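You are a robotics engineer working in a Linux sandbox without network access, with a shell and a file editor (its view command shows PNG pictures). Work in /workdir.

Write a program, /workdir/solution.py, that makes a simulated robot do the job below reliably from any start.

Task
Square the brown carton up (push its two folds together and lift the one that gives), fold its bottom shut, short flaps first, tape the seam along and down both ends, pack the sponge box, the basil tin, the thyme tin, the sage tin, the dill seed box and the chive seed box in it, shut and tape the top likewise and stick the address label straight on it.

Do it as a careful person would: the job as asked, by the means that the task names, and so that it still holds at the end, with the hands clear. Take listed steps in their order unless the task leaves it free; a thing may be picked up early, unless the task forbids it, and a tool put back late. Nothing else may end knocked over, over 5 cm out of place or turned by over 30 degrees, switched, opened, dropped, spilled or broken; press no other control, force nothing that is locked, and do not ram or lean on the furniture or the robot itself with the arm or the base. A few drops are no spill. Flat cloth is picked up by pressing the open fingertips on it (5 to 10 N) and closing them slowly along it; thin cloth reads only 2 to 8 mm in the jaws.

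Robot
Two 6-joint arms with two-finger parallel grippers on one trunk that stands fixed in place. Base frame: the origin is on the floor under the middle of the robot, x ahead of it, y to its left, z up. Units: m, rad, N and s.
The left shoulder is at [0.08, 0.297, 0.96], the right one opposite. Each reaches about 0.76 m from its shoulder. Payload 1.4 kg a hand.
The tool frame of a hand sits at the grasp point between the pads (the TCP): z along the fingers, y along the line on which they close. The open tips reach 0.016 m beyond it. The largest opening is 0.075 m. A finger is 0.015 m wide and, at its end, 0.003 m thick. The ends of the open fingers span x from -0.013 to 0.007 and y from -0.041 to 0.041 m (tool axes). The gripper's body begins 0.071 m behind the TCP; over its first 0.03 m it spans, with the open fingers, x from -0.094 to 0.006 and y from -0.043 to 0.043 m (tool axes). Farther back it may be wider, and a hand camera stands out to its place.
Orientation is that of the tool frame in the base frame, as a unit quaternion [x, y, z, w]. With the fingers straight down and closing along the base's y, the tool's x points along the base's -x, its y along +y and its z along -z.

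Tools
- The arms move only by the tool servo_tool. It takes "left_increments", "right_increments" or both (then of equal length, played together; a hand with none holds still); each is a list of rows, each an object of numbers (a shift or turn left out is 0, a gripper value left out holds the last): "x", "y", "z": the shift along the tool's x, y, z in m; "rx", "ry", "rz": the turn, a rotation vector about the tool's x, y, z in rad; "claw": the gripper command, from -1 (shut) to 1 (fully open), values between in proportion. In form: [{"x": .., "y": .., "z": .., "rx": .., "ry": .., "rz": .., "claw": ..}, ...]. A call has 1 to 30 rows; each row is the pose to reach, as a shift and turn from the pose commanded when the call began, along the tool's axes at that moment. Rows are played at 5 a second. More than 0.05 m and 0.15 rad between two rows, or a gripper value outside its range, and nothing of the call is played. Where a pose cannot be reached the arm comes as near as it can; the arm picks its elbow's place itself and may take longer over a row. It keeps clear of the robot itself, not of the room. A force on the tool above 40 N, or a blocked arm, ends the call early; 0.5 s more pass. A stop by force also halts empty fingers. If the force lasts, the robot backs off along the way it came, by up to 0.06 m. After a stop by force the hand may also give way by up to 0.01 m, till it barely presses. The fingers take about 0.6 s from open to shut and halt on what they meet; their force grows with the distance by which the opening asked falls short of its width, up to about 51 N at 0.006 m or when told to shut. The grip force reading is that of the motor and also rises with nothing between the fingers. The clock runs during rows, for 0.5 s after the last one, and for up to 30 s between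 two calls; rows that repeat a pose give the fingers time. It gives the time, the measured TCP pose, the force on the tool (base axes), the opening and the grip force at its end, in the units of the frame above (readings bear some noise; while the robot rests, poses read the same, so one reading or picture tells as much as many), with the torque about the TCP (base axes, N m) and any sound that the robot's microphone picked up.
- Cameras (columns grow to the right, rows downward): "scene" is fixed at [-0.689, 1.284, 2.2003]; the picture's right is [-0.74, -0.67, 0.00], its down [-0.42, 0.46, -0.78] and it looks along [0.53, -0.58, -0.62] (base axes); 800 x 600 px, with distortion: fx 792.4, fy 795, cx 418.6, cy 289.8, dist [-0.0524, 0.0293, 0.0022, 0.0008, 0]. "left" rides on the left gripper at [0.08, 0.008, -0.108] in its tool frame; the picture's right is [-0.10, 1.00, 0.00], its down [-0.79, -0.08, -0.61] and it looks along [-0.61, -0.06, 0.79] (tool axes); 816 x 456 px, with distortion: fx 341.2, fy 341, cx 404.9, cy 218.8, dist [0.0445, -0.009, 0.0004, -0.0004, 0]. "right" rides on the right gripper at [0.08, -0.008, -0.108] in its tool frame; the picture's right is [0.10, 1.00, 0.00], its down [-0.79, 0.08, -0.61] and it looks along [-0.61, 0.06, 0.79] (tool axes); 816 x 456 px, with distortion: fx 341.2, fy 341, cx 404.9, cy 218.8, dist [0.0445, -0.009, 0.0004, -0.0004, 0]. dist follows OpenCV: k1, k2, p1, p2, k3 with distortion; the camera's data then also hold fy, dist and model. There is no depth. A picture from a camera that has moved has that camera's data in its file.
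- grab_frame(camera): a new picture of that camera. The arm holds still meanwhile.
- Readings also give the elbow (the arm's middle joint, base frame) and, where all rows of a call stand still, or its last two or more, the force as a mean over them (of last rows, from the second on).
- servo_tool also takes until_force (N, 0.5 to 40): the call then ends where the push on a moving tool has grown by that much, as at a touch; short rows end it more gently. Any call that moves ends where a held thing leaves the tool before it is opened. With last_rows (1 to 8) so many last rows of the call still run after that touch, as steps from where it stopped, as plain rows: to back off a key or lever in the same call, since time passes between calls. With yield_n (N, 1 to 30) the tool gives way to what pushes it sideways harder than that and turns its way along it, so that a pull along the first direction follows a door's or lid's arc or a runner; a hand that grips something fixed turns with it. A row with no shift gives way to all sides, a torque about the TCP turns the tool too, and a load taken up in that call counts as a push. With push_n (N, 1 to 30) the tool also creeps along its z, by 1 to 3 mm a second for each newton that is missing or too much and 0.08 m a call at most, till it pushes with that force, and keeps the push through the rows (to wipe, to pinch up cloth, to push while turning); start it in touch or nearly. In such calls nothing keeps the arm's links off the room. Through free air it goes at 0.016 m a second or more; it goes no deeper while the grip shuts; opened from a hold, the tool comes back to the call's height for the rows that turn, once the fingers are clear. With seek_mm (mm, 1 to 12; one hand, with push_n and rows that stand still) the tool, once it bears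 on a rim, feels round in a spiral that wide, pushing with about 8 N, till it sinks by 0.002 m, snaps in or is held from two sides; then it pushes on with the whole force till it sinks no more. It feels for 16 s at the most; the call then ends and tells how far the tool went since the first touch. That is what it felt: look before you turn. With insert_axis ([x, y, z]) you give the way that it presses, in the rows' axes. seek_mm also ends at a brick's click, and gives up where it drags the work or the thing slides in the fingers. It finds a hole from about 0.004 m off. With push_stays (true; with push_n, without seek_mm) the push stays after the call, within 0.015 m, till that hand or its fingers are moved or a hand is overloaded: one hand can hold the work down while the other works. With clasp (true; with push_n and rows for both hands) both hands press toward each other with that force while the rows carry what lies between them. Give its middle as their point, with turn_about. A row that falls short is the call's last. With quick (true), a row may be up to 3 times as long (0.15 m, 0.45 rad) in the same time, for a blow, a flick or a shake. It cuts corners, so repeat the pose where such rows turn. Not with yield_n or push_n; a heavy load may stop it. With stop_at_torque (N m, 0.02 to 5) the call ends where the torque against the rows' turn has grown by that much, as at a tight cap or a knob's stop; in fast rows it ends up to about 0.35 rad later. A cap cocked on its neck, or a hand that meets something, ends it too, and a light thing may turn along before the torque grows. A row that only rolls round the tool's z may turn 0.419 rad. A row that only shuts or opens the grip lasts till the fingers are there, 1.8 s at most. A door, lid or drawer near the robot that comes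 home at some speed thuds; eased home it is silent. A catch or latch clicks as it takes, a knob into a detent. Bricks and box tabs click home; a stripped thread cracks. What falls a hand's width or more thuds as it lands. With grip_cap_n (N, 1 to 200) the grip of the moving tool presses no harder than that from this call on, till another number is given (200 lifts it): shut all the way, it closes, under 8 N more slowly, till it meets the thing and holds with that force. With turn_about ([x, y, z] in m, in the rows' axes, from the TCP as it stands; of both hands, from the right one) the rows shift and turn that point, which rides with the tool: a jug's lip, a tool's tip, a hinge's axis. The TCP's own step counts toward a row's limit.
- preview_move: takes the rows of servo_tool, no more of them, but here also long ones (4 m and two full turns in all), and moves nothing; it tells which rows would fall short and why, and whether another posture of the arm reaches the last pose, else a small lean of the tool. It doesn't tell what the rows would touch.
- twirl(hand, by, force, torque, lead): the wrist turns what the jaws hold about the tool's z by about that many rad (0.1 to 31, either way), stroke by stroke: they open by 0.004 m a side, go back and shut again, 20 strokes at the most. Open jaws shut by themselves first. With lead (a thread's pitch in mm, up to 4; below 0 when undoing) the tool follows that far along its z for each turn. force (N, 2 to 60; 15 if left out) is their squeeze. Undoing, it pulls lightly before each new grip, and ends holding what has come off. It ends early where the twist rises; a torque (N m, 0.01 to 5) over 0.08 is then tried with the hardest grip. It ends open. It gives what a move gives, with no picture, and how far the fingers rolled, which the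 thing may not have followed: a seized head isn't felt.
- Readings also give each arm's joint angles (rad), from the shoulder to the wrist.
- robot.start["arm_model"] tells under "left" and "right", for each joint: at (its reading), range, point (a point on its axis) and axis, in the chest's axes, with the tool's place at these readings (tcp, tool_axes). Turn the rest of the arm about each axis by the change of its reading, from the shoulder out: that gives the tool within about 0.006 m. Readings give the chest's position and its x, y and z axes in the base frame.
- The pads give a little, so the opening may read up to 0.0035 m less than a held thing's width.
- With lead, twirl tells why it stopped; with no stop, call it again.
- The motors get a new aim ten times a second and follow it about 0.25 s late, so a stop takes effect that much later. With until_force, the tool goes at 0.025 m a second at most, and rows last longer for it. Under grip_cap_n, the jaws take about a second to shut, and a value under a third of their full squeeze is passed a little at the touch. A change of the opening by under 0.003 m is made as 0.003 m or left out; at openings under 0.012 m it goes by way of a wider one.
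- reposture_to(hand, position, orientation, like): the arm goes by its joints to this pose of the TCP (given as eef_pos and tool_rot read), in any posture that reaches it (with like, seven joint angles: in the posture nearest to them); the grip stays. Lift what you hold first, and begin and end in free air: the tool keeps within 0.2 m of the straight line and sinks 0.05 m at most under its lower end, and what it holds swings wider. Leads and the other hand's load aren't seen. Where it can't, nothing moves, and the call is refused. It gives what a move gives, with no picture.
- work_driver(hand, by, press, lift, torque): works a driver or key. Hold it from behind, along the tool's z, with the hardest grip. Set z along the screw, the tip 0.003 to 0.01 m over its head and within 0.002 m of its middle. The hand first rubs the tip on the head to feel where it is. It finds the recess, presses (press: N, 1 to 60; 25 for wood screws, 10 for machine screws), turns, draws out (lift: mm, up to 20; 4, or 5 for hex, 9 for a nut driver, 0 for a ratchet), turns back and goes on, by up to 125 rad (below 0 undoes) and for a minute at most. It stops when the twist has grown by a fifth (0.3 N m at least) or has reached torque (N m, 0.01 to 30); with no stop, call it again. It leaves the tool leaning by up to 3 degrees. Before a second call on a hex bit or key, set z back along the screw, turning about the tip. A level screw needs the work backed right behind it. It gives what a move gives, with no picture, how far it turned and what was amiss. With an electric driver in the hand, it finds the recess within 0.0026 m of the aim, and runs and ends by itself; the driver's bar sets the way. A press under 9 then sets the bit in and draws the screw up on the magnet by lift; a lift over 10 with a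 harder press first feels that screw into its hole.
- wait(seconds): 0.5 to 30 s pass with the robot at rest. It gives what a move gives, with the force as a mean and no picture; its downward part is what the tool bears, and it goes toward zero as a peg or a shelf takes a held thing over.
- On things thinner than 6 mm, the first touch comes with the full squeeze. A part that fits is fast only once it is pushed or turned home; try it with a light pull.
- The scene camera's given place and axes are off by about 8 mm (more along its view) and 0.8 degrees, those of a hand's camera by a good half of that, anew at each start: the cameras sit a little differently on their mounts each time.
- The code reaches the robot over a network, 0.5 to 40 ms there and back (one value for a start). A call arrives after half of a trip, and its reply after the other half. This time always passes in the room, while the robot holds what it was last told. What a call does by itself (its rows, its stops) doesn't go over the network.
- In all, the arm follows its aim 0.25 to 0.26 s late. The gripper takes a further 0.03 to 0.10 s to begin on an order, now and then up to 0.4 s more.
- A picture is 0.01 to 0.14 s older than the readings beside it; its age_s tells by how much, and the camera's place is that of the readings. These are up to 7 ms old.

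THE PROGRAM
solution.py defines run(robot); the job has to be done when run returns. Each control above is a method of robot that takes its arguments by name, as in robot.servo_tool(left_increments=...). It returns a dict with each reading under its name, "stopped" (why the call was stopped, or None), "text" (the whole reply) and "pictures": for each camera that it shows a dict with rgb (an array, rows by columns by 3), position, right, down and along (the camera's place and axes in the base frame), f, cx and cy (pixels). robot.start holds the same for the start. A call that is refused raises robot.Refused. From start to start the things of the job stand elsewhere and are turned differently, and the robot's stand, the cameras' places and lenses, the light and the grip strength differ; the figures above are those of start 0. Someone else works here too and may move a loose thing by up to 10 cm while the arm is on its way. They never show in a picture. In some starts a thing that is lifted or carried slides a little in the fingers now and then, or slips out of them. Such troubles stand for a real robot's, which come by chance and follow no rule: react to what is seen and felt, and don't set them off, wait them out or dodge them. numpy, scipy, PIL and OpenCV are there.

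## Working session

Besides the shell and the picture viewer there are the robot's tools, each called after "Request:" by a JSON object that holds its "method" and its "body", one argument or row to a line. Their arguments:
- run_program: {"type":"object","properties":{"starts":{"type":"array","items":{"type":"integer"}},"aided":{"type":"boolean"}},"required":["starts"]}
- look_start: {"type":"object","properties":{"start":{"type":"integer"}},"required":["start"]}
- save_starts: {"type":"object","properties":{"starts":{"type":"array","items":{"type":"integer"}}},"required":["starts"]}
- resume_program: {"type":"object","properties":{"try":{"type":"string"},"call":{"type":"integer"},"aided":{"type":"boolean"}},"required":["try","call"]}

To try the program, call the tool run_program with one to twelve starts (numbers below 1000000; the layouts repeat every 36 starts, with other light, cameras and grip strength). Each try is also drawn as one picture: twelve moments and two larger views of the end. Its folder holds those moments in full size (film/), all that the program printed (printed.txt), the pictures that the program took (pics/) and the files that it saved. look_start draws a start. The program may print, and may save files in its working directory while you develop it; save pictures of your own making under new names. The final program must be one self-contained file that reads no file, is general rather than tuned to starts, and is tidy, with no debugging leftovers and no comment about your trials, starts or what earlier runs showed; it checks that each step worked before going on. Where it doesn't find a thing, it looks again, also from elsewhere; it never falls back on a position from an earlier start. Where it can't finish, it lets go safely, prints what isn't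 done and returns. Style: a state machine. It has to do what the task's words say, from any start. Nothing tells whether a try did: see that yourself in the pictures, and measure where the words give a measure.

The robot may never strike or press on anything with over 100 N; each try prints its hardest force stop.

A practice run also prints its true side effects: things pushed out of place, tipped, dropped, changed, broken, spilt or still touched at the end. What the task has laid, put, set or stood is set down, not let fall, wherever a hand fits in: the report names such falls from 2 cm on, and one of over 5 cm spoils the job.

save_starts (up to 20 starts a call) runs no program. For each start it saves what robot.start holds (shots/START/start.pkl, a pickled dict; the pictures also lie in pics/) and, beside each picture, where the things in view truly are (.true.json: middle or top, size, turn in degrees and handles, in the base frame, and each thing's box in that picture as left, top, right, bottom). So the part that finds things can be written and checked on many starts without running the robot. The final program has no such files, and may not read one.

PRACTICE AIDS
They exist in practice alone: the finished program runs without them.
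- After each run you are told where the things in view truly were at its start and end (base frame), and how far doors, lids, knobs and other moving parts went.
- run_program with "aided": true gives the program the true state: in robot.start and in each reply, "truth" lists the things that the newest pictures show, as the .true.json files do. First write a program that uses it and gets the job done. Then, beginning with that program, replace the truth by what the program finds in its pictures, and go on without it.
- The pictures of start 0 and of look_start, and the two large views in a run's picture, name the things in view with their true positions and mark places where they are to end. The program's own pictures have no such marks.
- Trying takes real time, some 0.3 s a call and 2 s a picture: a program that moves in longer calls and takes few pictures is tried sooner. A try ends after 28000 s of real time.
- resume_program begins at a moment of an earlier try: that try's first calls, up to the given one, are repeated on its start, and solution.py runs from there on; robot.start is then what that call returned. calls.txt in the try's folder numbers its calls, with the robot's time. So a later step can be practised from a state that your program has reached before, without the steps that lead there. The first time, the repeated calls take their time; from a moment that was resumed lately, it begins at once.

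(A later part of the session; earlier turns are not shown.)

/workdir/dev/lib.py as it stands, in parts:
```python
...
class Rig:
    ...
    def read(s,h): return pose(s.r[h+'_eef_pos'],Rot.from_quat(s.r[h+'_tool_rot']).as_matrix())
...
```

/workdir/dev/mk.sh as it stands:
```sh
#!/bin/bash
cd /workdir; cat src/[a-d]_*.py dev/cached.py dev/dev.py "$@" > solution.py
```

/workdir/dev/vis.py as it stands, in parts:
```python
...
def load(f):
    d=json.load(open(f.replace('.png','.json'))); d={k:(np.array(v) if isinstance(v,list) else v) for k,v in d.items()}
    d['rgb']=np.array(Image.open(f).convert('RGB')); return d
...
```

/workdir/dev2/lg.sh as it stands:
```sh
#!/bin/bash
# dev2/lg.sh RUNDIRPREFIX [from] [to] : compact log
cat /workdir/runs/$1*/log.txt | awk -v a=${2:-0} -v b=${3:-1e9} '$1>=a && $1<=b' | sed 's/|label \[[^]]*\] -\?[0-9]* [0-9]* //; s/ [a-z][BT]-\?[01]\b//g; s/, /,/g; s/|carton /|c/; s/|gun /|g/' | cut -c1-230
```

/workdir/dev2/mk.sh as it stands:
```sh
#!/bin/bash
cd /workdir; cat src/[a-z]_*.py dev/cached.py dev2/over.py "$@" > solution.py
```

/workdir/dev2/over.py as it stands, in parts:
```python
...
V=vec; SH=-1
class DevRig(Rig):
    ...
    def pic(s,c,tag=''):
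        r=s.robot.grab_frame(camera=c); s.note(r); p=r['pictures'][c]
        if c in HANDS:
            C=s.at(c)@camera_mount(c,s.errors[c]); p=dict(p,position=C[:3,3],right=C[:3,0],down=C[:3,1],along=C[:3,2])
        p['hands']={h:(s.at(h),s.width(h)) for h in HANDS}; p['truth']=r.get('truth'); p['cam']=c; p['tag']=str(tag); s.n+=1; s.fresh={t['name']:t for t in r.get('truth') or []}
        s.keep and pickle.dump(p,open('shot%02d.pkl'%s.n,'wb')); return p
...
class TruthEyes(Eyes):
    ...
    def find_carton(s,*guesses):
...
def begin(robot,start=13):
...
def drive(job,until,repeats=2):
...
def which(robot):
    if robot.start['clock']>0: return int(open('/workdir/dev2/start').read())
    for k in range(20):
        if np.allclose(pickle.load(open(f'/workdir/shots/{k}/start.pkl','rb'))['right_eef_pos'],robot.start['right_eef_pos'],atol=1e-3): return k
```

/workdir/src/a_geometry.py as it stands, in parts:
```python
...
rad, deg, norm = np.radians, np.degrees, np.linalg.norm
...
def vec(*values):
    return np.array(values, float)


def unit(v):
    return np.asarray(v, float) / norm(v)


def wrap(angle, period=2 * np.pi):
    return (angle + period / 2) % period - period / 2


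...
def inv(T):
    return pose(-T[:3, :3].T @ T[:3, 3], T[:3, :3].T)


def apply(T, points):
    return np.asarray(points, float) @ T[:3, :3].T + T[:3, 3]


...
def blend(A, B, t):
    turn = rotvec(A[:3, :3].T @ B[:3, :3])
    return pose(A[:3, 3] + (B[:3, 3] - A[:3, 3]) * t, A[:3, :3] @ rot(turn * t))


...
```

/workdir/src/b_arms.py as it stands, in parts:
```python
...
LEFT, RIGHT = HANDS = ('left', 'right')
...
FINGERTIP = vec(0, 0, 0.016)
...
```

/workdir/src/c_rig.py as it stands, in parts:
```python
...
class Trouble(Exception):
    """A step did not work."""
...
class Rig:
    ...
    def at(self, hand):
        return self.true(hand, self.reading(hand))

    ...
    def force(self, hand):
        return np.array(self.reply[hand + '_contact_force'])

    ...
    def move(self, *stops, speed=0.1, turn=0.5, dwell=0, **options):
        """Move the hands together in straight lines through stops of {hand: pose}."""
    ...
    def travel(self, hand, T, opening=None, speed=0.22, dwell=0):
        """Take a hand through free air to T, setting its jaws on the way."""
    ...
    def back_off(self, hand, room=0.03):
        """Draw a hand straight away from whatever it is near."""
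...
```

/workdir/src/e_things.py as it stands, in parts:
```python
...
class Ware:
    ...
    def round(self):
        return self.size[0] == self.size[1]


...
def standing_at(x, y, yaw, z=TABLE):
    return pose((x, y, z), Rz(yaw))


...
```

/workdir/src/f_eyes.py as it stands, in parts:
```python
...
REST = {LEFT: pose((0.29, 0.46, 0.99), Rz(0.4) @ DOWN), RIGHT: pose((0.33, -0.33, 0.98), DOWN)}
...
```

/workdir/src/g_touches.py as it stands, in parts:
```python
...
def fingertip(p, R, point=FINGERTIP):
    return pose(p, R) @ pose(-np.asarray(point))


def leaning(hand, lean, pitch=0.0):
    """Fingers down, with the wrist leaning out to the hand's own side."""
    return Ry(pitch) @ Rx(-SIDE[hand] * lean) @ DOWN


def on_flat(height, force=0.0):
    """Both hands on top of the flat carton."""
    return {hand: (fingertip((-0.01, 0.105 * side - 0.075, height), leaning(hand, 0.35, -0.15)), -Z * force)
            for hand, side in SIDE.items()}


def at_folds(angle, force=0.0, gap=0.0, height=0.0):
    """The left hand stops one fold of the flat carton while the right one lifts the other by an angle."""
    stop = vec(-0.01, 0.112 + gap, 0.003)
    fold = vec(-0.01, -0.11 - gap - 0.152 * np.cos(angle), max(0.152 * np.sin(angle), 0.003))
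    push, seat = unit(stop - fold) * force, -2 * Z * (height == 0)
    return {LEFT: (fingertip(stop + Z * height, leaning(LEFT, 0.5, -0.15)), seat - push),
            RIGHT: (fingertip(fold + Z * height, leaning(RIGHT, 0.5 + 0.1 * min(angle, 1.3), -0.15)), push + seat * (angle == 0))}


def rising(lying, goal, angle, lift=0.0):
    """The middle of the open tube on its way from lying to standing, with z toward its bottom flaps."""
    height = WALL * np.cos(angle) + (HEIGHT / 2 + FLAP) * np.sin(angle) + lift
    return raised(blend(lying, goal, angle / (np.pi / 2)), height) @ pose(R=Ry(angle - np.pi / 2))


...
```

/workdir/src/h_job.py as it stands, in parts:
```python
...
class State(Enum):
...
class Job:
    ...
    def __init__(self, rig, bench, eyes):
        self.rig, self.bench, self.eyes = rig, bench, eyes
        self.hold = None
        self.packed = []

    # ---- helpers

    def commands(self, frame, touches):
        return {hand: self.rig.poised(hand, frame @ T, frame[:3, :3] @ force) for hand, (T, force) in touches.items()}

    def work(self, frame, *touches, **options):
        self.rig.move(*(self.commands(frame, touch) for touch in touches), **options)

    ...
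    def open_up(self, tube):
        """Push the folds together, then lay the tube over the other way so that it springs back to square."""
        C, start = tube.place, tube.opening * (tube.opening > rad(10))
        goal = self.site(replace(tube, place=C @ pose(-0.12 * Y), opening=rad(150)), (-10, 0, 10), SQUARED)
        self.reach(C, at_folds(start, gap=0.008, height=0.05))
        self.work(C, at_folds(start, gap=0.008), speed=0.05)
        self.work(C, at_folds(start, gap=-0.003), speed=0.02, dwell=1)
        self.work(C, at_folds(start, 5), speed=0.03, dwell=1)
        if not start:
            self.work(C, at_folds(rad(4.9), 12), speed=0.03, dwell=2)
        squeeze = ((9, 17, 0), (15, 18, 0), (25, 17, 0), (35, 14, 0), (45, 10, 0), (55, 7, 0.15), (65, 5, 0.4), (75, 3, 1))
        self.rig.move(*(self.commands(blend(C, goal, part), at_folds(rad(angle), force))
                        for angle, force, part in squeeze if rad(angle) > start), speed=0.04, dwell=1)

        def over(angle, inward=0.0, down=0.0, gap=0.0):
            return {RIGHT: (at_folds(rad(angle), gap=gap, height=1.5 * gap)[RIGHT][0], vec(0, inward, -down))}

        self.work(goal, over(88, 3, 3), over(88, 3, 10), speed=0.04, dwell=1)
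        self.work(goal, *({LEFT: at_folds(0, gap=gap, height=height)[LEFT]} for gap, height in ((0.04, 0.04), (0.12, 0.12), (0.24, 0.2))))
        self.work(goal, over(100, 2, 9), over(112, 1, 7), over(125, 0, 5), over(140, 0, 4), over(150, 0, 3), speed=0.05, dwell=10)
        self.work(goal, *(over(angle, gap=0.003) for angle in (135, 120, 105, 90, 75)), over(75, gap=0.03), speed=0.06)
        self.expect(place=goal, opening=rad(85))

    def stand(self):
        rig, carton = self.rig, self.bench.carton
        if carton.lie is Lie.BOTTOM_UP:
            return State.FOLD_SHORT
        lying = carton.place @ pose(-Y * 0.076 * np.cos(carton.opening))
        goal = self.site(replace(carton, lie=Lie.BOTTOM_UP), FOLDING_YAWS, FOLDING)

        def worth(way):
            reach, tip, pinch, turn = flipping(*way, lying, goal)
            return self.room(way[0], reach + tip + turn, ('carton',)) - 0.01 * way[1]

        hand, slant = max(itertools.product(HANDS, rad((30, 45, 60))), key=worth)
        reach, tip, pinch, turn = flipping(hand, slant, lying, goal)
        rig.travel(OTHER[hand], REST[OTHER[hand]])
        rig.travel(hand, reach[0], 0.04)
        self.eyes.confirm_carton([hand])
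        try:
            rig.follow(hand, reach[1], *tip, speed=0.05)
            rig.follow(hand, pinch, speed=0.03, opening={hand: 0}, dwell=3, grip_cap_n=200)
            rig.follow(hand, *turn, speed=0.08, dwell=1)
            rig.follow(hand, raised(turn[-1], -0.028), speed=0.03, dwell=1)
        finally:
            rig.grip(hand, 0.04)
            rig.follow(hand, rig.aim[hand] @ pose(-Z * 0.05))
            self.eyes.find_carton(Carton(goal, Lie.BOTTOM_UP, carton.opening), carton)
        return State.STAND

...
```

```bash
cd /workdir && dev2/lg.sh 082 150 345 | grep -v "look:" | cut -c1-200; cat dev/sq.py | head -40 | cut -c1-250; python - <<'EOF'
import pickle,numpy as np
np.set_printoptions(precision=1,suppress=True,linewidth=200)
e=pickle.load(open('/workdir/dev2/err0.pkl','rb'))
for h in e: x=e[h]; print(h,np.degrees(x[:6]),x[6:12]*1e3,np.degrees(x[12:]))
EOF
```

```text
150.3 tour:844 bW178 |c[0.469,0.024,0.742] -103 0 |g[0.542,-0.373,0.778] 3 0 l[289,460,973]F[1,2,0]w75 r[366,-255,1032]F[2,0,0]w75
153.0 calibrate:857 bW178 |c[0.469,0.024,0.742] -103 0 |g[0.542,-0.373,0.778] 3 0 l[289,460,973]F[1,1,1]w75 r[329,-330,964]F[-4,0,-2]w75
195.5 drag:1171 lW2 rW2 |c[0.469,0.024,0.742] -103 0 l[466,55,790]F[-7,2,1]w0 r[366,-180,892]F[0,0,2]w75
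199.7 drag:1171 bW178 lW2 rW2 |c[0.469,0.024,0.742] -103 0 l[466,55,790]F[-2,2,0]w0 r[419,-148,791]F[2,0,0]w0
201.7 drag:1172 bW178 lW2 |c[0.469,0.024,0.742] -103 0 l[464,59,747]F[-4,2,6]w0 r[415,-153,749]F[-1,-1,11]w0
203.8 drag:1173 bW178 lW2 |c[0.457,0.008,0.742] -102 0 l[448,41,747]F[6,3,9]w0 r[405,-172,750]F[4,2,4]w0
204.9 drag:1176 bW178 lW2 |c[0.453,0.006,0.742] -102 0 l[434,33,787]F[1,0,-2]w0 r[399,-175,791]F[0,0,-3]w0
218.8 open_up:1183 lW2 |c[0.453,0.006,0.742] -102 0 l[468,126,793]F[-8,1,1]w0 r[340,-205,891]F[-1,0,1]w75
223.0 open_up:1183 bW178 lW2 rW2 |c[0.453,0.006,0.742] -102 0 l[469,126,793]F[-4,1,1]w0 r[388,-256,794]F[-5,0,1]w0
224.8 open_up:1184 bW178 lW2 rW2 |c[0.453,0.006,0.742] -102 0 l[469,127,742]F[-2,0,2]w0 r[387,-258,742]F[0,0,2]w0
226.1 open_up:1185 bW178 lW2 rW2 |c[0.453,0.006,0.742] -102 0 l[466,119,740]F[-5,1,2]w0 r[388,-249,741]F[0,-1,1]w0
227.4 open_up:1186 bW178 lW2 rW2 |c[0.456,0.007,0.744] -102 1 l[466,115,744]F[-5,3,0]w0 r[388,-246,742]F[1,-2,-2]w0
229.4 open_up:1188 bW178 lW2 rW2 |c[0.46,0.007,0.749] -102 2 l[464,114,745]F[-2,10,0]w0 r[391,-243,755]F[-4,-10,-1]w0
236.0 open_up:1190 bW178 lW2 rW2 |c[0.457,-0.037,0.783] -104 22 l[460,58,736]F[3,28,21]w0 r[387,-267,880]F[-4,-6,2]w0
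238.1 open_up:1196 bW178 lW2 rW2 |c[0.457,-0.039,0.779] -104 20 l[460,58,736]F[3,28,22]w0 r[387,-270,866]F[-2,-19,8]w0
242.1 open_up:1197 bW178 rW2 |c[0.443,0.011,0.742] -102 0 l[491,236,940]F[-5,-1,-3]w0 r[390,-233,880]F[0,-1,2]w0
248.4 open_up:1198 bW178 rW2 |c[0.443,0.011,0.742] -102 0 l[492,236,941]F[0,0,-1]w0 r[419,-94,811]F[-1,-2,0]w0
254.0 open_up:1199 bW178 rW2 |c[0.443,0.011,0.742] -102 0 |g[0.542,-0.373,0.778] 3 0 l[492,236,941]F[0,1,-1]w0 r[379,-287,930]F[0,1,-3]w0
265.6 open_up:1183 lW2 |c[0.443,0.011,0.742] -102 0 l[458,128,793]F[-5,-1,1]w0 r[337,-247,961]F[1,-2,-2]w75
269.3 open_up:1183 bW178 lW2 rW2 |c[0.443,0.011,0.742] -102 0 l[458,128,793]F[-5,0,2]w0 r[377,-251,795]F[-4,1,2]w0
271.1 open_up:1184 bW178 lW2 rW2 |c[0.443,0.011,0.742] -102 0 l[457,132,741]F[-1,0,2]w0 r[375,-254,742]F[0,1,0]w0
272.4 open_up:1185 bW178 lW2 rW2 |c[0.443,0.011,0.742] -102 0 l[455,123,741]F[-4,1,2]w0 r[377,-243,742]F[-2,0,1]w0
273.8 open_up:1186 bW178 lW2 rW2 |c[0.447,0.011,0.744] -102 1 l[454,121,743]F[2,3,0]w0 r[379,-241,743]F[-1,-2,0]w0
275.7 open_up:1188 bW178 lW2 rW2 |c[0.45,0.012,0.747] -102 2 l[453,119,743]F[-2,11,0]w0 r[382,-238,755]F[-4,-9,-1]w0
281.6 open_up:1190 bW178 lW2 rW2 |c[0.447,-0.016,0.745] -104 2 l[456,94,738]F[-3,1,3]w0 r[380,-240,875]F[1,0,0]w0 STOP stopped in row 27 (left hand): the force on the tool passed its limit at 40 N (th
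283.0 back_off:497 bW178 lW2 rW2 |c[0.446,-0.019,0.742] -104 0 l[454,92,775]F[-2,1,-2]w0 r[379,-240,875]F[1,-1,1]w0
284.3 back_off:497 bW178 lW2 rW2 |c[0.446,-0.019,0.742] -104 0 l[453,90,812]F[0,-1,-2]w0 r[379,-240,875]F[0,0,1]w0
301.7 drag:1171 lW2 rW2 |c[0.446,-0.019,0.742] -104 0 l[441,9,793]F[-6,2,1]w0 r[338,-219,889]F[-2,1,1]w75
306.2 drag:1171 bW178 lW2 rW2 |c[0.446,-0.019,0.742] -104 0 l[441,9,793]F[-4,2,0]w0 r[395,-186,792]F[3,0,0]w0
308.2 drag:1172 bW178 lW2 |c[0.446,-0.019,0.742] -104 0 l[441,14,747]F[2,-1,4]w0 r[391,-192,750]F[-2,0,8]w0
309.7 drag:1173 bW178 lW2 |c[0.439,-0.008,0.743] -99 1 l[434,26,749]F[4,-1,5]w0 r[397,-183,748]F[-3,-7,15]w0
310.8 drag:1176 bW178 lW2 |c[0.44,-0.006,0.742] -100 0 l[434,29,789]F[1,0,-2]w0 r[400,-172,791]F[3,0,-1]w0
326.0 open_up:1183 lW2 rW2 |c[0.44,-0.006,0.742] -100 0 l[450,113,794]F[1,1,1]w0 r[341,-203,890]F[1,-1,0]w75
330.6 open_up:1183 bW178 lW2 rW2 |c[0.44,-0.006,0.742] -100 0 l[450,113,794]F[-1,1,2]w0 r[385,-266,794]F[-4,1,1]w0
332.4 open_up:1184 bW178 lW2 rW2 |c[0.44,-0.006,0.742] -100 0 l[449,111,742]F[0,-1,2]w0 r[383,-269,743]F[0,1,2]w0
333.8 open_up:1185 bW178 lW2 rW2 |c[0.44,-0.005,0.742] -100 0 l[447,104,740]F[2,1,0]w0 r[383,-261,740]F[1,-2,0]w0
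335.1 open_up:1186 bW178 lW2 rW2 |c[0.437,-0.005,0.742] -99 0 l[446,103,741]F[-3,5,1]w0 r[384,-260,742]F[1,-5,-2]w0
337.0 open_up:1188 bW178 lW2 rW2 |c[0.443,-0.005,0.747] -100 2 l[447,101,743]F[4,11,1]w0 r[387,-257,754]F[2,-12,-3]w0
342.1 open_up:1190 bW178 lW2 rW2 |c[0.444,-0.009,0.746] -101 2 l[448,101,738]F[0,0,2]w0 r[392,-237,873]F[2,-1,0]w0 STOP stopped in row 23 (left hand): the force on the tool passed its limit at 40 N (t
343.5 back_off:497 bW178 lW2 rW2 |c[0.443,-0.012,0.742] -100 0 l[447,99,775]F[4,-1,-3]w0 r[392,-237,873]F[2,-1,0]w0
344.9 back_off:497 bW178 lW2 rW2 |c[0.443,-0.012,0.742] -100 0 l[446,97,813]F[-6,1,0]w0 r[392,-236,873]F[0,-1,1]w0
RL=Ry(-0.15)@DOWN
def square0(g):
    C=carton_frame(g)
    def fold(y,z,F,t,h): return loaded(h,tip(C,(-0.01,y,z),Rx(t)@RL),C[:3,:3]@V(*F))
    R=lambda y,z,f=0,t=0.5:fold(y,z,(0,f,0),t,'right')
    L=lambda y,z,f=0,t=0.5:fold(y,z,(0,-f,0),-t,'left')
    g.go(left=L(0.14,0.1),right=R(-0.275,0.1,0,0),joint=True,claw=-1)
    g.go(left=L(0.14,0.003),right=R(-0.275,0.004,0,0),v=0.08)
    g.go(right=R(-0.245,0.004,1,0),v=0.03); g.go(right=R(-0.255,0.004,0,0.4),v=0.03)
    C=carton_frame(g)
    zl,zr=0.002,0.007
    g.go(left=L(0.117,zl),right=R(-0.267,zr),v=0.03,dwell=1)
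    g.go(left=L(0.112,zl,4),right=R(-0.262,zr,4),v=0.03,dwell=1)
    g.go(left=L(0.112,zl,12),right=R(-0.262,zr+0.008,12),v=0.03,dwell=2)
    def arc(a,f):
        a=rad(a); s=0; c=V(0,-0.11-0.152*np.cos(a),0.002+0.152*np.sin(a)); d=unit(V(0,0.112,0.002)-c)
        return fold(0.112+s,zl,-d*f,-0.5,'left'),fold(c[1]+s,c[2],d*f,0.5+0.1*a,'right')
    P=[arc(a,f) for a,f in ((9,17),(15,18),(25,17),(35,14),(45,10),(55,7),(65,5),(75,3))]
    g.go(left=[p[0] for p in P],right=[p[1] for p in P],v=0.04,dwell=2)
    g.mem['C']=C; state(g); mark(g,'75')
left [-0.1  0.2  0.4 -4.1  0.1 -0.2] [ 1.   0.5 -0.5 -0.5  3.3  2.6] [ 0.1 -0.1  0.1]
right [-0.1  0.2  0.6 -2.  -0.1  2.3] [ 0.1 -0.4  0.2  1.1 -5.1  7.6] [ 0.4 -0.3  0.1]
```

```bash
cd /workdir && echo 0 > dev2/start && grep -n " 22[34]\.[0-9] " runs/082_start0/calls.txt | cut -c1-60; cat > dev2/x9.py <<'EOF'
def run(robot):
    job=begin(robot,which(robot)); g=job.rig; g.pic('scene')
    def frame():
        c=g.truth['brown carton']; return standing_at(*c['centre'][:2],wrap(rad(c['yaw']+90),np.pi))
    def th():
        t={x['name']:x for x in g.reply['truth']}; return (round(180-t['brown carton back wall']['now'],1),t['brown carton back wall']['centre'][2])
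    def touch(zl,zr,ll,lr,f=0,gap=0,seat=0):
        return {LEFT:(fingertip((-0.01,0.112+gap,zl),leaning(LEFT,ll,-0.15)),V(0,-f,-seat)),RIGHT:(fingertip((-0.01,-0.262-gap,zr),leaning(RIGHT,lr,-0.15)),V(0,f,0))}
    for zl,zr,ll,lr,seat in ((0.002,0.008,0.5,0.5,2),(0.001,0.008,0.5,0.5,6),(0.001,0.005,0.5,0.15,6),(0.001,0.008,0.75,0.75,6),(0.001,0.005,0.15,0.15,6),(0.001,0.003,0.5,0.5,6)):
        C=frame(); print('cfg',zl,zr,ll,lr,seat,th())
        try:
            job.work(C,touch(0.04,0.04,ll,lr,gap=0.008),touch(zl,zr,ll,lr,gap=0.008,seat=2),speed=0.06)
            job.work(C,touch(zl,zr,ll,lr,gap=-0.003,seat=2),speed=0.02,dwell=1)
            for f,up in ((6,0),(12,0.004),(18,0.010),(24,0.012)):
                job.work(C,touch(zl,zr+up,ll,lr,f,seat=seat),speed=0.03,dwell=3)
                p={h:(apply(inv(C)@g.at(h),FINGERTIP)*1e3).round().astype(int).tolist() for h in HANDS}
                print('  ',f,th(),p[LEFT][1:],p[RIGHT][1:],[np.round(g.force(h))[1:].astype(int).tolist() for h in HANDS])
            job.work(C,touch(zl,zr,ll,lr,3),touch(zl,zr,ll,lr,gap=0.01),touch(0.04,0.04,ll,lr,gap=0.01),speed=0.05)
        except Trouble as e: print(str(e)[:60]); g.back_off(LEFT); g.back_off(RIGHT)
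        if th()[0]>2.3:
            print('   rest',th()); C=frame(); job.work(C,on_flat(0.06),on_flat(0.009,8),speed=0.08,dwell=8); job.work(C,on_flat(0.06))
EOF
dev2/mk.sh dev2/x9.py
```

```text
115:115 223.0 s servo_tool
116:116 223.0 s grab_frame
117:117 223.0 s grab_frame
118:118 224.8 s servo_tool
```

Request:
{"method": "resume_program", "body": {
  "try": "082_start0",
  "call": 117,
  "aided": true
}}

```text
start 0: the program ran to its end; ended at 312 s after 46 calls; force stops 1, the hardest at 40 N; side effects: none; picture: runs/083_start0/film.png
truly, at the start (base frame, m): brown carton middle [0.469, 0.024, 0.742], turned -103.0 degrees; sponge box middle [0.555, 0.342, 0.77], turned -76.0 degrees; brown carton inside top [0.426, 0.034, 0.818], turned -103.0 degrees; basil tin middle [0.407, 0.215, 0.765], turned -87.0 degrees; thyme tin middle [0.494, 0.231, 0.765], turned -79.0 degrees; sage tin middle [0.58, 0.248, 0.765], turned -71.0 degrees; dill seed box middle [0.387, 0.309, 0.761], turned -82.0 degrees; chive seed box middle [0.467, 0.325, 0.761], turned -79.0 degrees; address label middle [0.545, -0.509, 0.824], turned -87.0 degrees; brown carton back bottom flap middle [0.349, -0.102, 0.751], turned to 0.0 degrees (shut 90.0, open 0.0); brown carton front bottom flap middle [0.382, 0.044, 0.742], turned to 0.0 degrees (shut 90.0, open 0.0); brown carton left bottom flap middle [0.394, 0.077, 0.748], turned to 0.0 degrees (shut 90.0, open 0.0); brown carton back wall middle [0.435, -0.122, 0.751], turned to 178.0 degrees (shut 90.0, open 0.0); goods board middle [0.484, 0.281, 0.744], turned -79.0 degrees; brown carton left wall middle [0.477, 0.058, 0.748], turned to 2.0 degrees (shut 90.0, open 0.0); brown carton back top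 flap middle [0.522, -0.142, 0.751], turned to 0.0 degrees (shut 90.0, open 0.0)
truly, at the end (base frame, m): brown carton middle [0.455, -0.011, 0.742], turned -101.0 degrees; sponge box middle [0.555, 0.342, 0.77], turned -76.0 degrees; brown carton inside top [0.412, -0.003, 0.818], turned -101.0 degrees; basil tin middle [0.407, 0.215, 0.765], turned -87.0 degrees; thyme tin middle [0.494, 0.231, 0.765], turned -79.0 degrees; sage tin middle [0.58, 0.248, 0.765], turned -71.0 degrees; dill seed box middle [0.387, 0.309, 0.761], turned -82.0 degrees; chive seed box middle [0.467, 0.325, 0.761], turned -79.0 degrees; address label middle [0.545, -0.509, 0.824], turned -87.0 degrees; brown carton right wall middle [0.418, -0.193, 0.744], turned to 2.0 degrees (shut 90.0, open 0.0); brown carton left wall middle [0.462, 0.023, 0.748], turned to 2.0 degrees (shut 90.0, open 0.0); brown carton right bottom flap middle [0.335, -0.176, 0.744], turned to -0.0 degrees (shut 90.0, open 0.0); brown carton back wall middle [0.425, -0.158, 0.751], turned to 178.0 degrees (shut 90.0, open 0.0); brown carton right top flap middle [0.502, -0.21, 0.744], turned to -0.0 degrees (shut 90.0, open 0.0); brown carton left bottom flap middle [0.379, 0.04, 0.748], turned to 0.0 degrees (shut 90.0, open 0.0); brown carton back bottom flap middle [0.338, -0.141, 0.751], turned to 0.0 degrees (shut 90.0, open 0.0)
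truly, parts that move: brown carton back bottom flap turns from 90 (shut) to 0 (open) degrees: 0 at the start, 0 to 0 on the way, 0 at the end; brown carton front bottom flap turns from 90 (shut) to 0 (open) degrees: 0 at the start, 0 to 0.1 on the way, 0.1 at the end; brown carton left bottom flap turns from 90 (shut) to 0 (open) degrees: 0 at the start, 0 to 0 on the way, 0 at the end; brown carton back wall turns from 90 (shut) to 0 (open) degrees: 178 at the start, 171.1 to 178 on the way, 178 at the end; brown carton left wall turns from 90 (shut) to 0 (open) degrees: 2 at the start, 2 to 8.9 on the way, 2 at the end; brown carton back top flap turns from 90 (shut) to 0 (open) degrees: 0 at the start, 0 to 0 on the way, 0 at the end; brown carton left top flap turns from 90 (shut) to 0 (open) degrees: 0 at the start, 0 to 0 on the way, 0 at the end; brown carton front top flap turns from 90 (shut) to 0 (open) degrees: 0 at the start, 0 to 0 on the way, 0 at the end
no mark 223.0 [0.3895, -0.2622, 0.8079] []
cfg 0.002 0.008 0.5 0.5 2 (2.0, 0.751)
   6 (2.0, 0.751) [111, 2] [-258, 9] [[5, 1], [-4, 0]]
   12 (2.0, 0.751) [82, 16] [-233, 28] [[0, -1], [-1, -2]]
   18 (2.0, 0.751) [64, 29] [-218, 46] [[1, 1], [-1, -1]]
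   24 (2.0, 0.751) [50, 41] [-204, 61] [[1, 1], [-1, -2]]
cfg 0.001 0.008 0.5 0.5 6 (2.0, 0.751)
   6 (2.0, 0.752) [112, -2] [-256, 10] [[6, 4], [-4, -2]]
   12 (2.0, 0.756) [110, -2] [-254, 15] [[9, 4], [-8, 0]]
   18 (7.2, 0.764) [108, -1] [-252, 23] [[14, 1], [-15, -2]]
   24 (8.9, 0.769) [107, 0] [-249, 28] [[22, 3], [-21, 1]]
cfg 0.001 0.005 0.5 0.15 6 (2.0, 0.751)
   6 (2.0, 0.751) [111, -2] [-258, 4] [[4, 2], [-5, 0]]
   12 (2.3, 0.754) [110, -1] [-255, 9] [[9, 2], [-10, -2]]
   18 (6.0, 0.761) [108, -1] [-252, 15] [[15, 2], [-15, 0]]
   24 (6.5, 0.763) [107, 0] [-250, 17] [[22, 2], [-21, 0]]
cfg 0.001 0.008 0.75 0.75 6 (2.0, 0.751)
   6 (2.0, 0.751) [109, -2] [-251, 17] [[1, 2], [-2, -1]]
   12 (2.0, 0.751) [94, 8] [-240, 30] [[1, 1], [-2, -2]]
   18 (2.0, 0.751) [79, 19] [-230, 48] [[0, 2], [-1, -2]]
   24 (2.0, 0.751) [66, 31] [-220, 64] [[0, -2], [-2, -3]]
cfg 0.001 0.005 0.15 0.15 6 (2.0, 0.751)
   6 (2.0, 0.751) [110, -1] [-258, 5] [[6, 2], [-5, 1]]
   12 (2.0, 0.753) [107, -2] [-257, 7] [[11, 1], [-10, -2]]
   18 (5.7, 0.761) [106, -2] [-254, 14] [[19, 3], [-16, 0]]
   24 (7.1, 0.764) [103, -1] [-252, 18] [[25, 2], [-21, 1]]
cfg 0.001 0.003 0.5 0.5 6 (2.0, 0.751)
   6 (2.0, 0.752) [111, -2] [-258, 4] [[4, 4], [-4, 1]]
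   12 (2.0, 0.754) [108, -1] [-256, 8] [[11, 2], [-9, 0]]
   18 (2.0, 0.759) [107, -1] [-254, 16] [[14, 2], [-16, -2]]
   24 (2.0, 0.762) [105, 0] [-252, 20] [[23, 2], [-22, -2]]
stopped in row 9 (right hand): the force on the tool passed
```

```bash
cd /workdir && cat > dev2/ed.py <<'EOF'
def sub(f,a,b):
    f='/workdir/'+f; s=open(f).read(); assert s.count(a)==1,(f,a,s.count(a)); open(f,'w').write(s.replace(a,b))
def between(f,a,z,b):
    f='/workdir/'+f; s=open(f).read(); assert s.count(a)==1,(f,a,s.count(a)); i=s.index(a); j=s.index(z,i+1) if z else len(s); open(f,'w').write(s[:i]+b+s[j:])
EOF
PYTHONPATH=dev2 python - <<'EOF'
from ed import *
between('src/g_touches.py','def at_folds(','def rising(','''def at_folds(angle, force=0.0, gap=0.0, height=0.0):
    """The left hand stops one fold of the flat carton while the right one lifts the other by an angle.

    At first the fingers stand nearly upright, so that they neither slip over the folds nor wedge them shut."""
    stop = vec(-0.01, 0.112 + gap, 0.001)
    fold = vec(-0.01, -0.11 - gap - 0.152 * np.cos(angle), max(0.152 * np.sin(angle), 0.004))
    push, seat = unit(stop - fold) * force, -Z * (2 + force / 5) * (height == 0)
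    left, right = (np.interp(deg(angle), (25, 50), leans) for leans in ((0.3, 0.5), (0.15, 0.6)))
    return {LEFT: (fingertip(stop + Z * height, leaning(LEFT, left, -0.15)), seat - push),
            RIGHT: (fingertip(fold + Z * height, leaning(RIGHT, right, -0.15)), push)}


''')
between('src/h_job.py','''        if not start:
            self.work(C, at_folds(rad(4.9), 12)''','''        def over(angle''','''        if not start:
            self.break_open(C)
        easing = ((35, 14, 0), (45, 10, 0), (55, 7, 0.15), (65, 5, 0.4), (75, 3, 1))
        self.rig.move(*(self.commands(blend(C, goal, part), at_folds(rad(angle), force))
                        for angle, force, part in easing if rad(angle) > start), speed=0.04, turn=0.3, dwell=1)

''')
sub('src/h_job.py','''    def stand(self):''','''    def break_open(self, C):
        """Squeeze the flat carton and lift one fold; if it gives, the fingertips come nearer to each other."""
        def span():
            return norm(np.subtract(*(apply(self.rig.at(hand), FINGERTIP) for hand in HANDS)))

        self.work(C, at_folds(rad(3), 12), at_folds(rad(5), self.squeeze), speed=0.03, dwell=3)
        flat = span()
        self.work(C, *(at_folds(rad(angle), self.squeeze) for angle in (10, 18)), at_folds(rad(26), 18), speed=0.04, dwell=2)
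        if flat - span() < 0.004:
            self.work(C, at_folds(rad(14), 12), at_folds(0, 6), at_folds(0, gap=0.008), speed=0.05)
            self.squeeze += 2
            raise Trouble('the folds did not give')

    def stand(self):''')
sub('src/h_job.py','''        self.packed = []
''','''        self.packed = []
        self.squeeze = 20
''')
EOF
cat > dev2/x3.py <<'EOF'
def run(robot):
    job=begin(robot,which(robot)); job.eyes.find_carton(); drive(job,[State.DONE],repeats=3)
    for h in HANDS: job.rig.travel(h,REST[h])
EOF
dev2/mk.sh dev2/x3.py; grep -n " 153.0 " runs/082_start0/calls.txt | head -3
```

```text
98:98 153.0 s servo_tool
```

Request:
{"method": "resume_program", "body": {
  "try": "082_start0",
  "call": 98,
  "aided": true
}}

```text
start 0: the program ran to its end; ended at 1222 s after 429 calls; force stops 7, the hardest at 47 N; side effects: none; picture: runs/084_start0/film.png
truly, at the start (base frame, m): brown carton middle [0.469, 0.024, 0.742], turned -103.0 degrees; sponge box middle [0.555, 0.342, 0.77], turned -76.0 degrees; brown carton inside top [0.426, 0.034, 0.818], turned -103.0 degrees; basil tin middle [0.407, 0.215, 0.765], turned -87.0 degrees; thyme tin middle [0.494, 0.231, 0.765], turned -79.0 degrees; sage tin middle [0.58, 0.248, 0.765], turned -71.0 degrees; dill seed box middle [0.387, 0.309, 0.761], turned -82.0 degrees; chive seed box middle [0.467, 0.325, 0.761], turned -79.0 degrees; address label middle [0.545, -0.509, 0.824], turned -87.0 degrees; brown carton back bottom flap middle [0.349, -0.102, 0.751], turned to 0.0 degrees (shut 90.0, open 0.0); brown carton front bottom flap middle [0.382, 0.044, 0.742], turned to 0.0 degrees (shut 90.0, open 0.0); brown carton left bottom flap middle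 [0.394, 0.077, 0.748], turned to 0.0 degrees (shut 90.0, open 0.0); brown carton back wall middle [0.435, -0.122, 0.751], turned to 178.0 degrees (shut 90.0, open 0.0); goods board middle [0.484, 0.281, 0.744], turned -79.0 degrees; brown carton left wall middle [0.477, 0.058, 0.748], turned to 2.0 degrees (shut 90.0, open 0.0); brown carton back top flap middle [0.522, -0.142, 0.751], turned to 0.0 degrees (shut 90.0, open 0.0)
truly, at the end (base frame, m): brown carton middle [0.443, 0.022, 0.792], turned -94.0 degrees; sponge box middle [0.326, 0.029, 0.766], turned -92.0 degrees; thyme tin middle [0.417, 0.04, 0.762], turned 176.0 degrees; sage tin middle [0.409, -0.009, 0.771], turned -15.0 degrees; dill seed box middle [0.413, 0.033, 0.798], turned -103.0 degrees; chive seed box middle [0.335, 0.021, 0.799], turned -94.0 degrees; address label middle [0.545, -0.509, 0.824], turned -87.0 degrees; green tape gun middle [0.417, -0.406, 0.778], turned 63.0 degrees; brown carton right top flap middle [0.358, -0.087, 0.877], turned to 1.5 degrees (shut 90.0, open 0.0); brown carton right wall middle [0.358, -0.088, 0.792], turned to 87.5 degrees (shut 90.0, open 0.0); tape board middle [0.546, -0.441, 0.744], turned -87.0 degrees; brown carton left top flap middle [0.374, 0.135, 0.877], turned to 1.4 degrees (shut 90.0, open 0.0); goods board middle [0.484, 0.281, 0.744], turned -79.0 degrees; brown carton right bottom flap middle [0.359, -0.049, 0.745], turned to 89.7 degrees (shut 90.0, open 0.0); brown carton back top flap middle [0.294, 0.026, 0.881], turned to 7.3 degrees (shut 90.0, open 0.0); label feeder middle [0.571, -0.508, 0.786], turned -87.0 degrees
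truly, parts that move: brown carton back bottom flap turns from 90 (shut) to 0 (open) degrees: 0 at the start, -2.5 to 90.4 on the way, 90 at the end; brown carton front bottom flap turns from 90 (shut) to 0 (open) degrees: 0 at the start, -1.5 to 90.4 on the way, 90.1 at the end; brown carton left bottom flap turns from 90 (shut) to 0 (open) degrees: 0 at the start, 0 to 151.5 on the way, 89.7 at the end; brown carton back wall turns from 90 (shut) to 0 (open) degrees: 178 at the start, 45 to 178 on the way, 92.5 at the end; brown carton left wall turns from 90 (shut) to 0 (open) degrees: 2 at the start, 2 to 87.7 on the way, 87.5 at the end; brown carton back top flap turns from 90 (shut) to 0 (open) degrees: 0 at the start, 0 to 7.5 on the way, 7.3 at the end; brown carton left top flap turns from 90 (shut) to 0 (open) degrees: 0 at the start, -4.3 to 2.6 on the way, 1.4 at the end; brown carton front top flap turns from 90 (shut) to 0 (open) degrees: 0 at the start, -1.2 to 0.9 on the way, -1.1 at the end
 resumed 082 SQUARE0
SQUARE0 162; STAND2 240; FOLD_SHORT4 281; FOLD_LONG6 345; TAPE8 412; TURN10 574; PACK13 668; FOLD_SHORT20 957; TROUBLE 968 stopped in row 12 (right hand): the force on the tool passed its limit at 47 N (the readings are from after the stop); the commanded pose is now the measured one [('fold_short', 1253), ('work', 1071), ('move', 369)]
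TROUBLE 996 stopped in row 11 (left hand): the force on the tool passed its limit at 43 N (the readings are from after the stop); the commanded pose is now the measured one [('fold_short', 1253), ('work', 1071), ('move', 369)]
TROUBLE 1025 stopped in row 11 (left hand): the force on the tool passed its limit at 43 N (the readings are from after the stop); the commanded pose is now the measured one [('fold_short', 1253), ('work', 1071), ('move', 369)]
TROUBLE 1052 stopped in row 11 (left hand): the force on the tool passed its limit at 43 N (the readings are from after the stop); the commanded pose is now the measured one [('fold_short', 1253), ('work', 1071), ('move', 369)]
TROUBLE 1114 stopped in row 11 (left hand): the force on the tool passed its limit at 43 N (the readings are from after the stop); the commanded pose is now the measured one [('fold_short', 1253), ('work', 1071), ('move', 369)]
TROUBLE 1171 stopped in row 11 (left hand): the force on the tool passed its limit at 42 N (the readings are from after the stop); the commanded pose is now the measured one [('fold_short', 1253), ('work', 1071), ('move', 369)]
TROUBLE 1198 stopped in row 11 (left hand): the force on the tool passed its limit at 44 N (the readings are from after the stop); the commanded pose is now the measured one [('fold_short', 1253), ('work', 1071), ('move', 369)]
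```

```bash
cd /workdir; ls; wc -l src/*.py dev2/*.py
```

```text
dev
dev2
old
pics
runs
shots
solution.py
src
start0
  131 src/a_geometry.py
  141 src/b_arms.py
  227 src/c_rig.py
  143 src/d_sight.py
  144 src/e_things.py
   74 src/f_eyes.py
  179 src/g_touches.py
  482 src/h_job.py
    4 dev2/ed.py
    5 dev2/lab.py
  158 dev2/over.py
   10 dev2/t1.py
    6 dev2/x1.py
    3 dev2/x2.py
    3 dev2/x3.py
   15 dev2/x4.py
    7 dev2/x5.py
   15 dev2/x6.py
   22 dev2/x7.py
   20 dev2/x8.py
   21 dev2/x9.py
 1810 total
```

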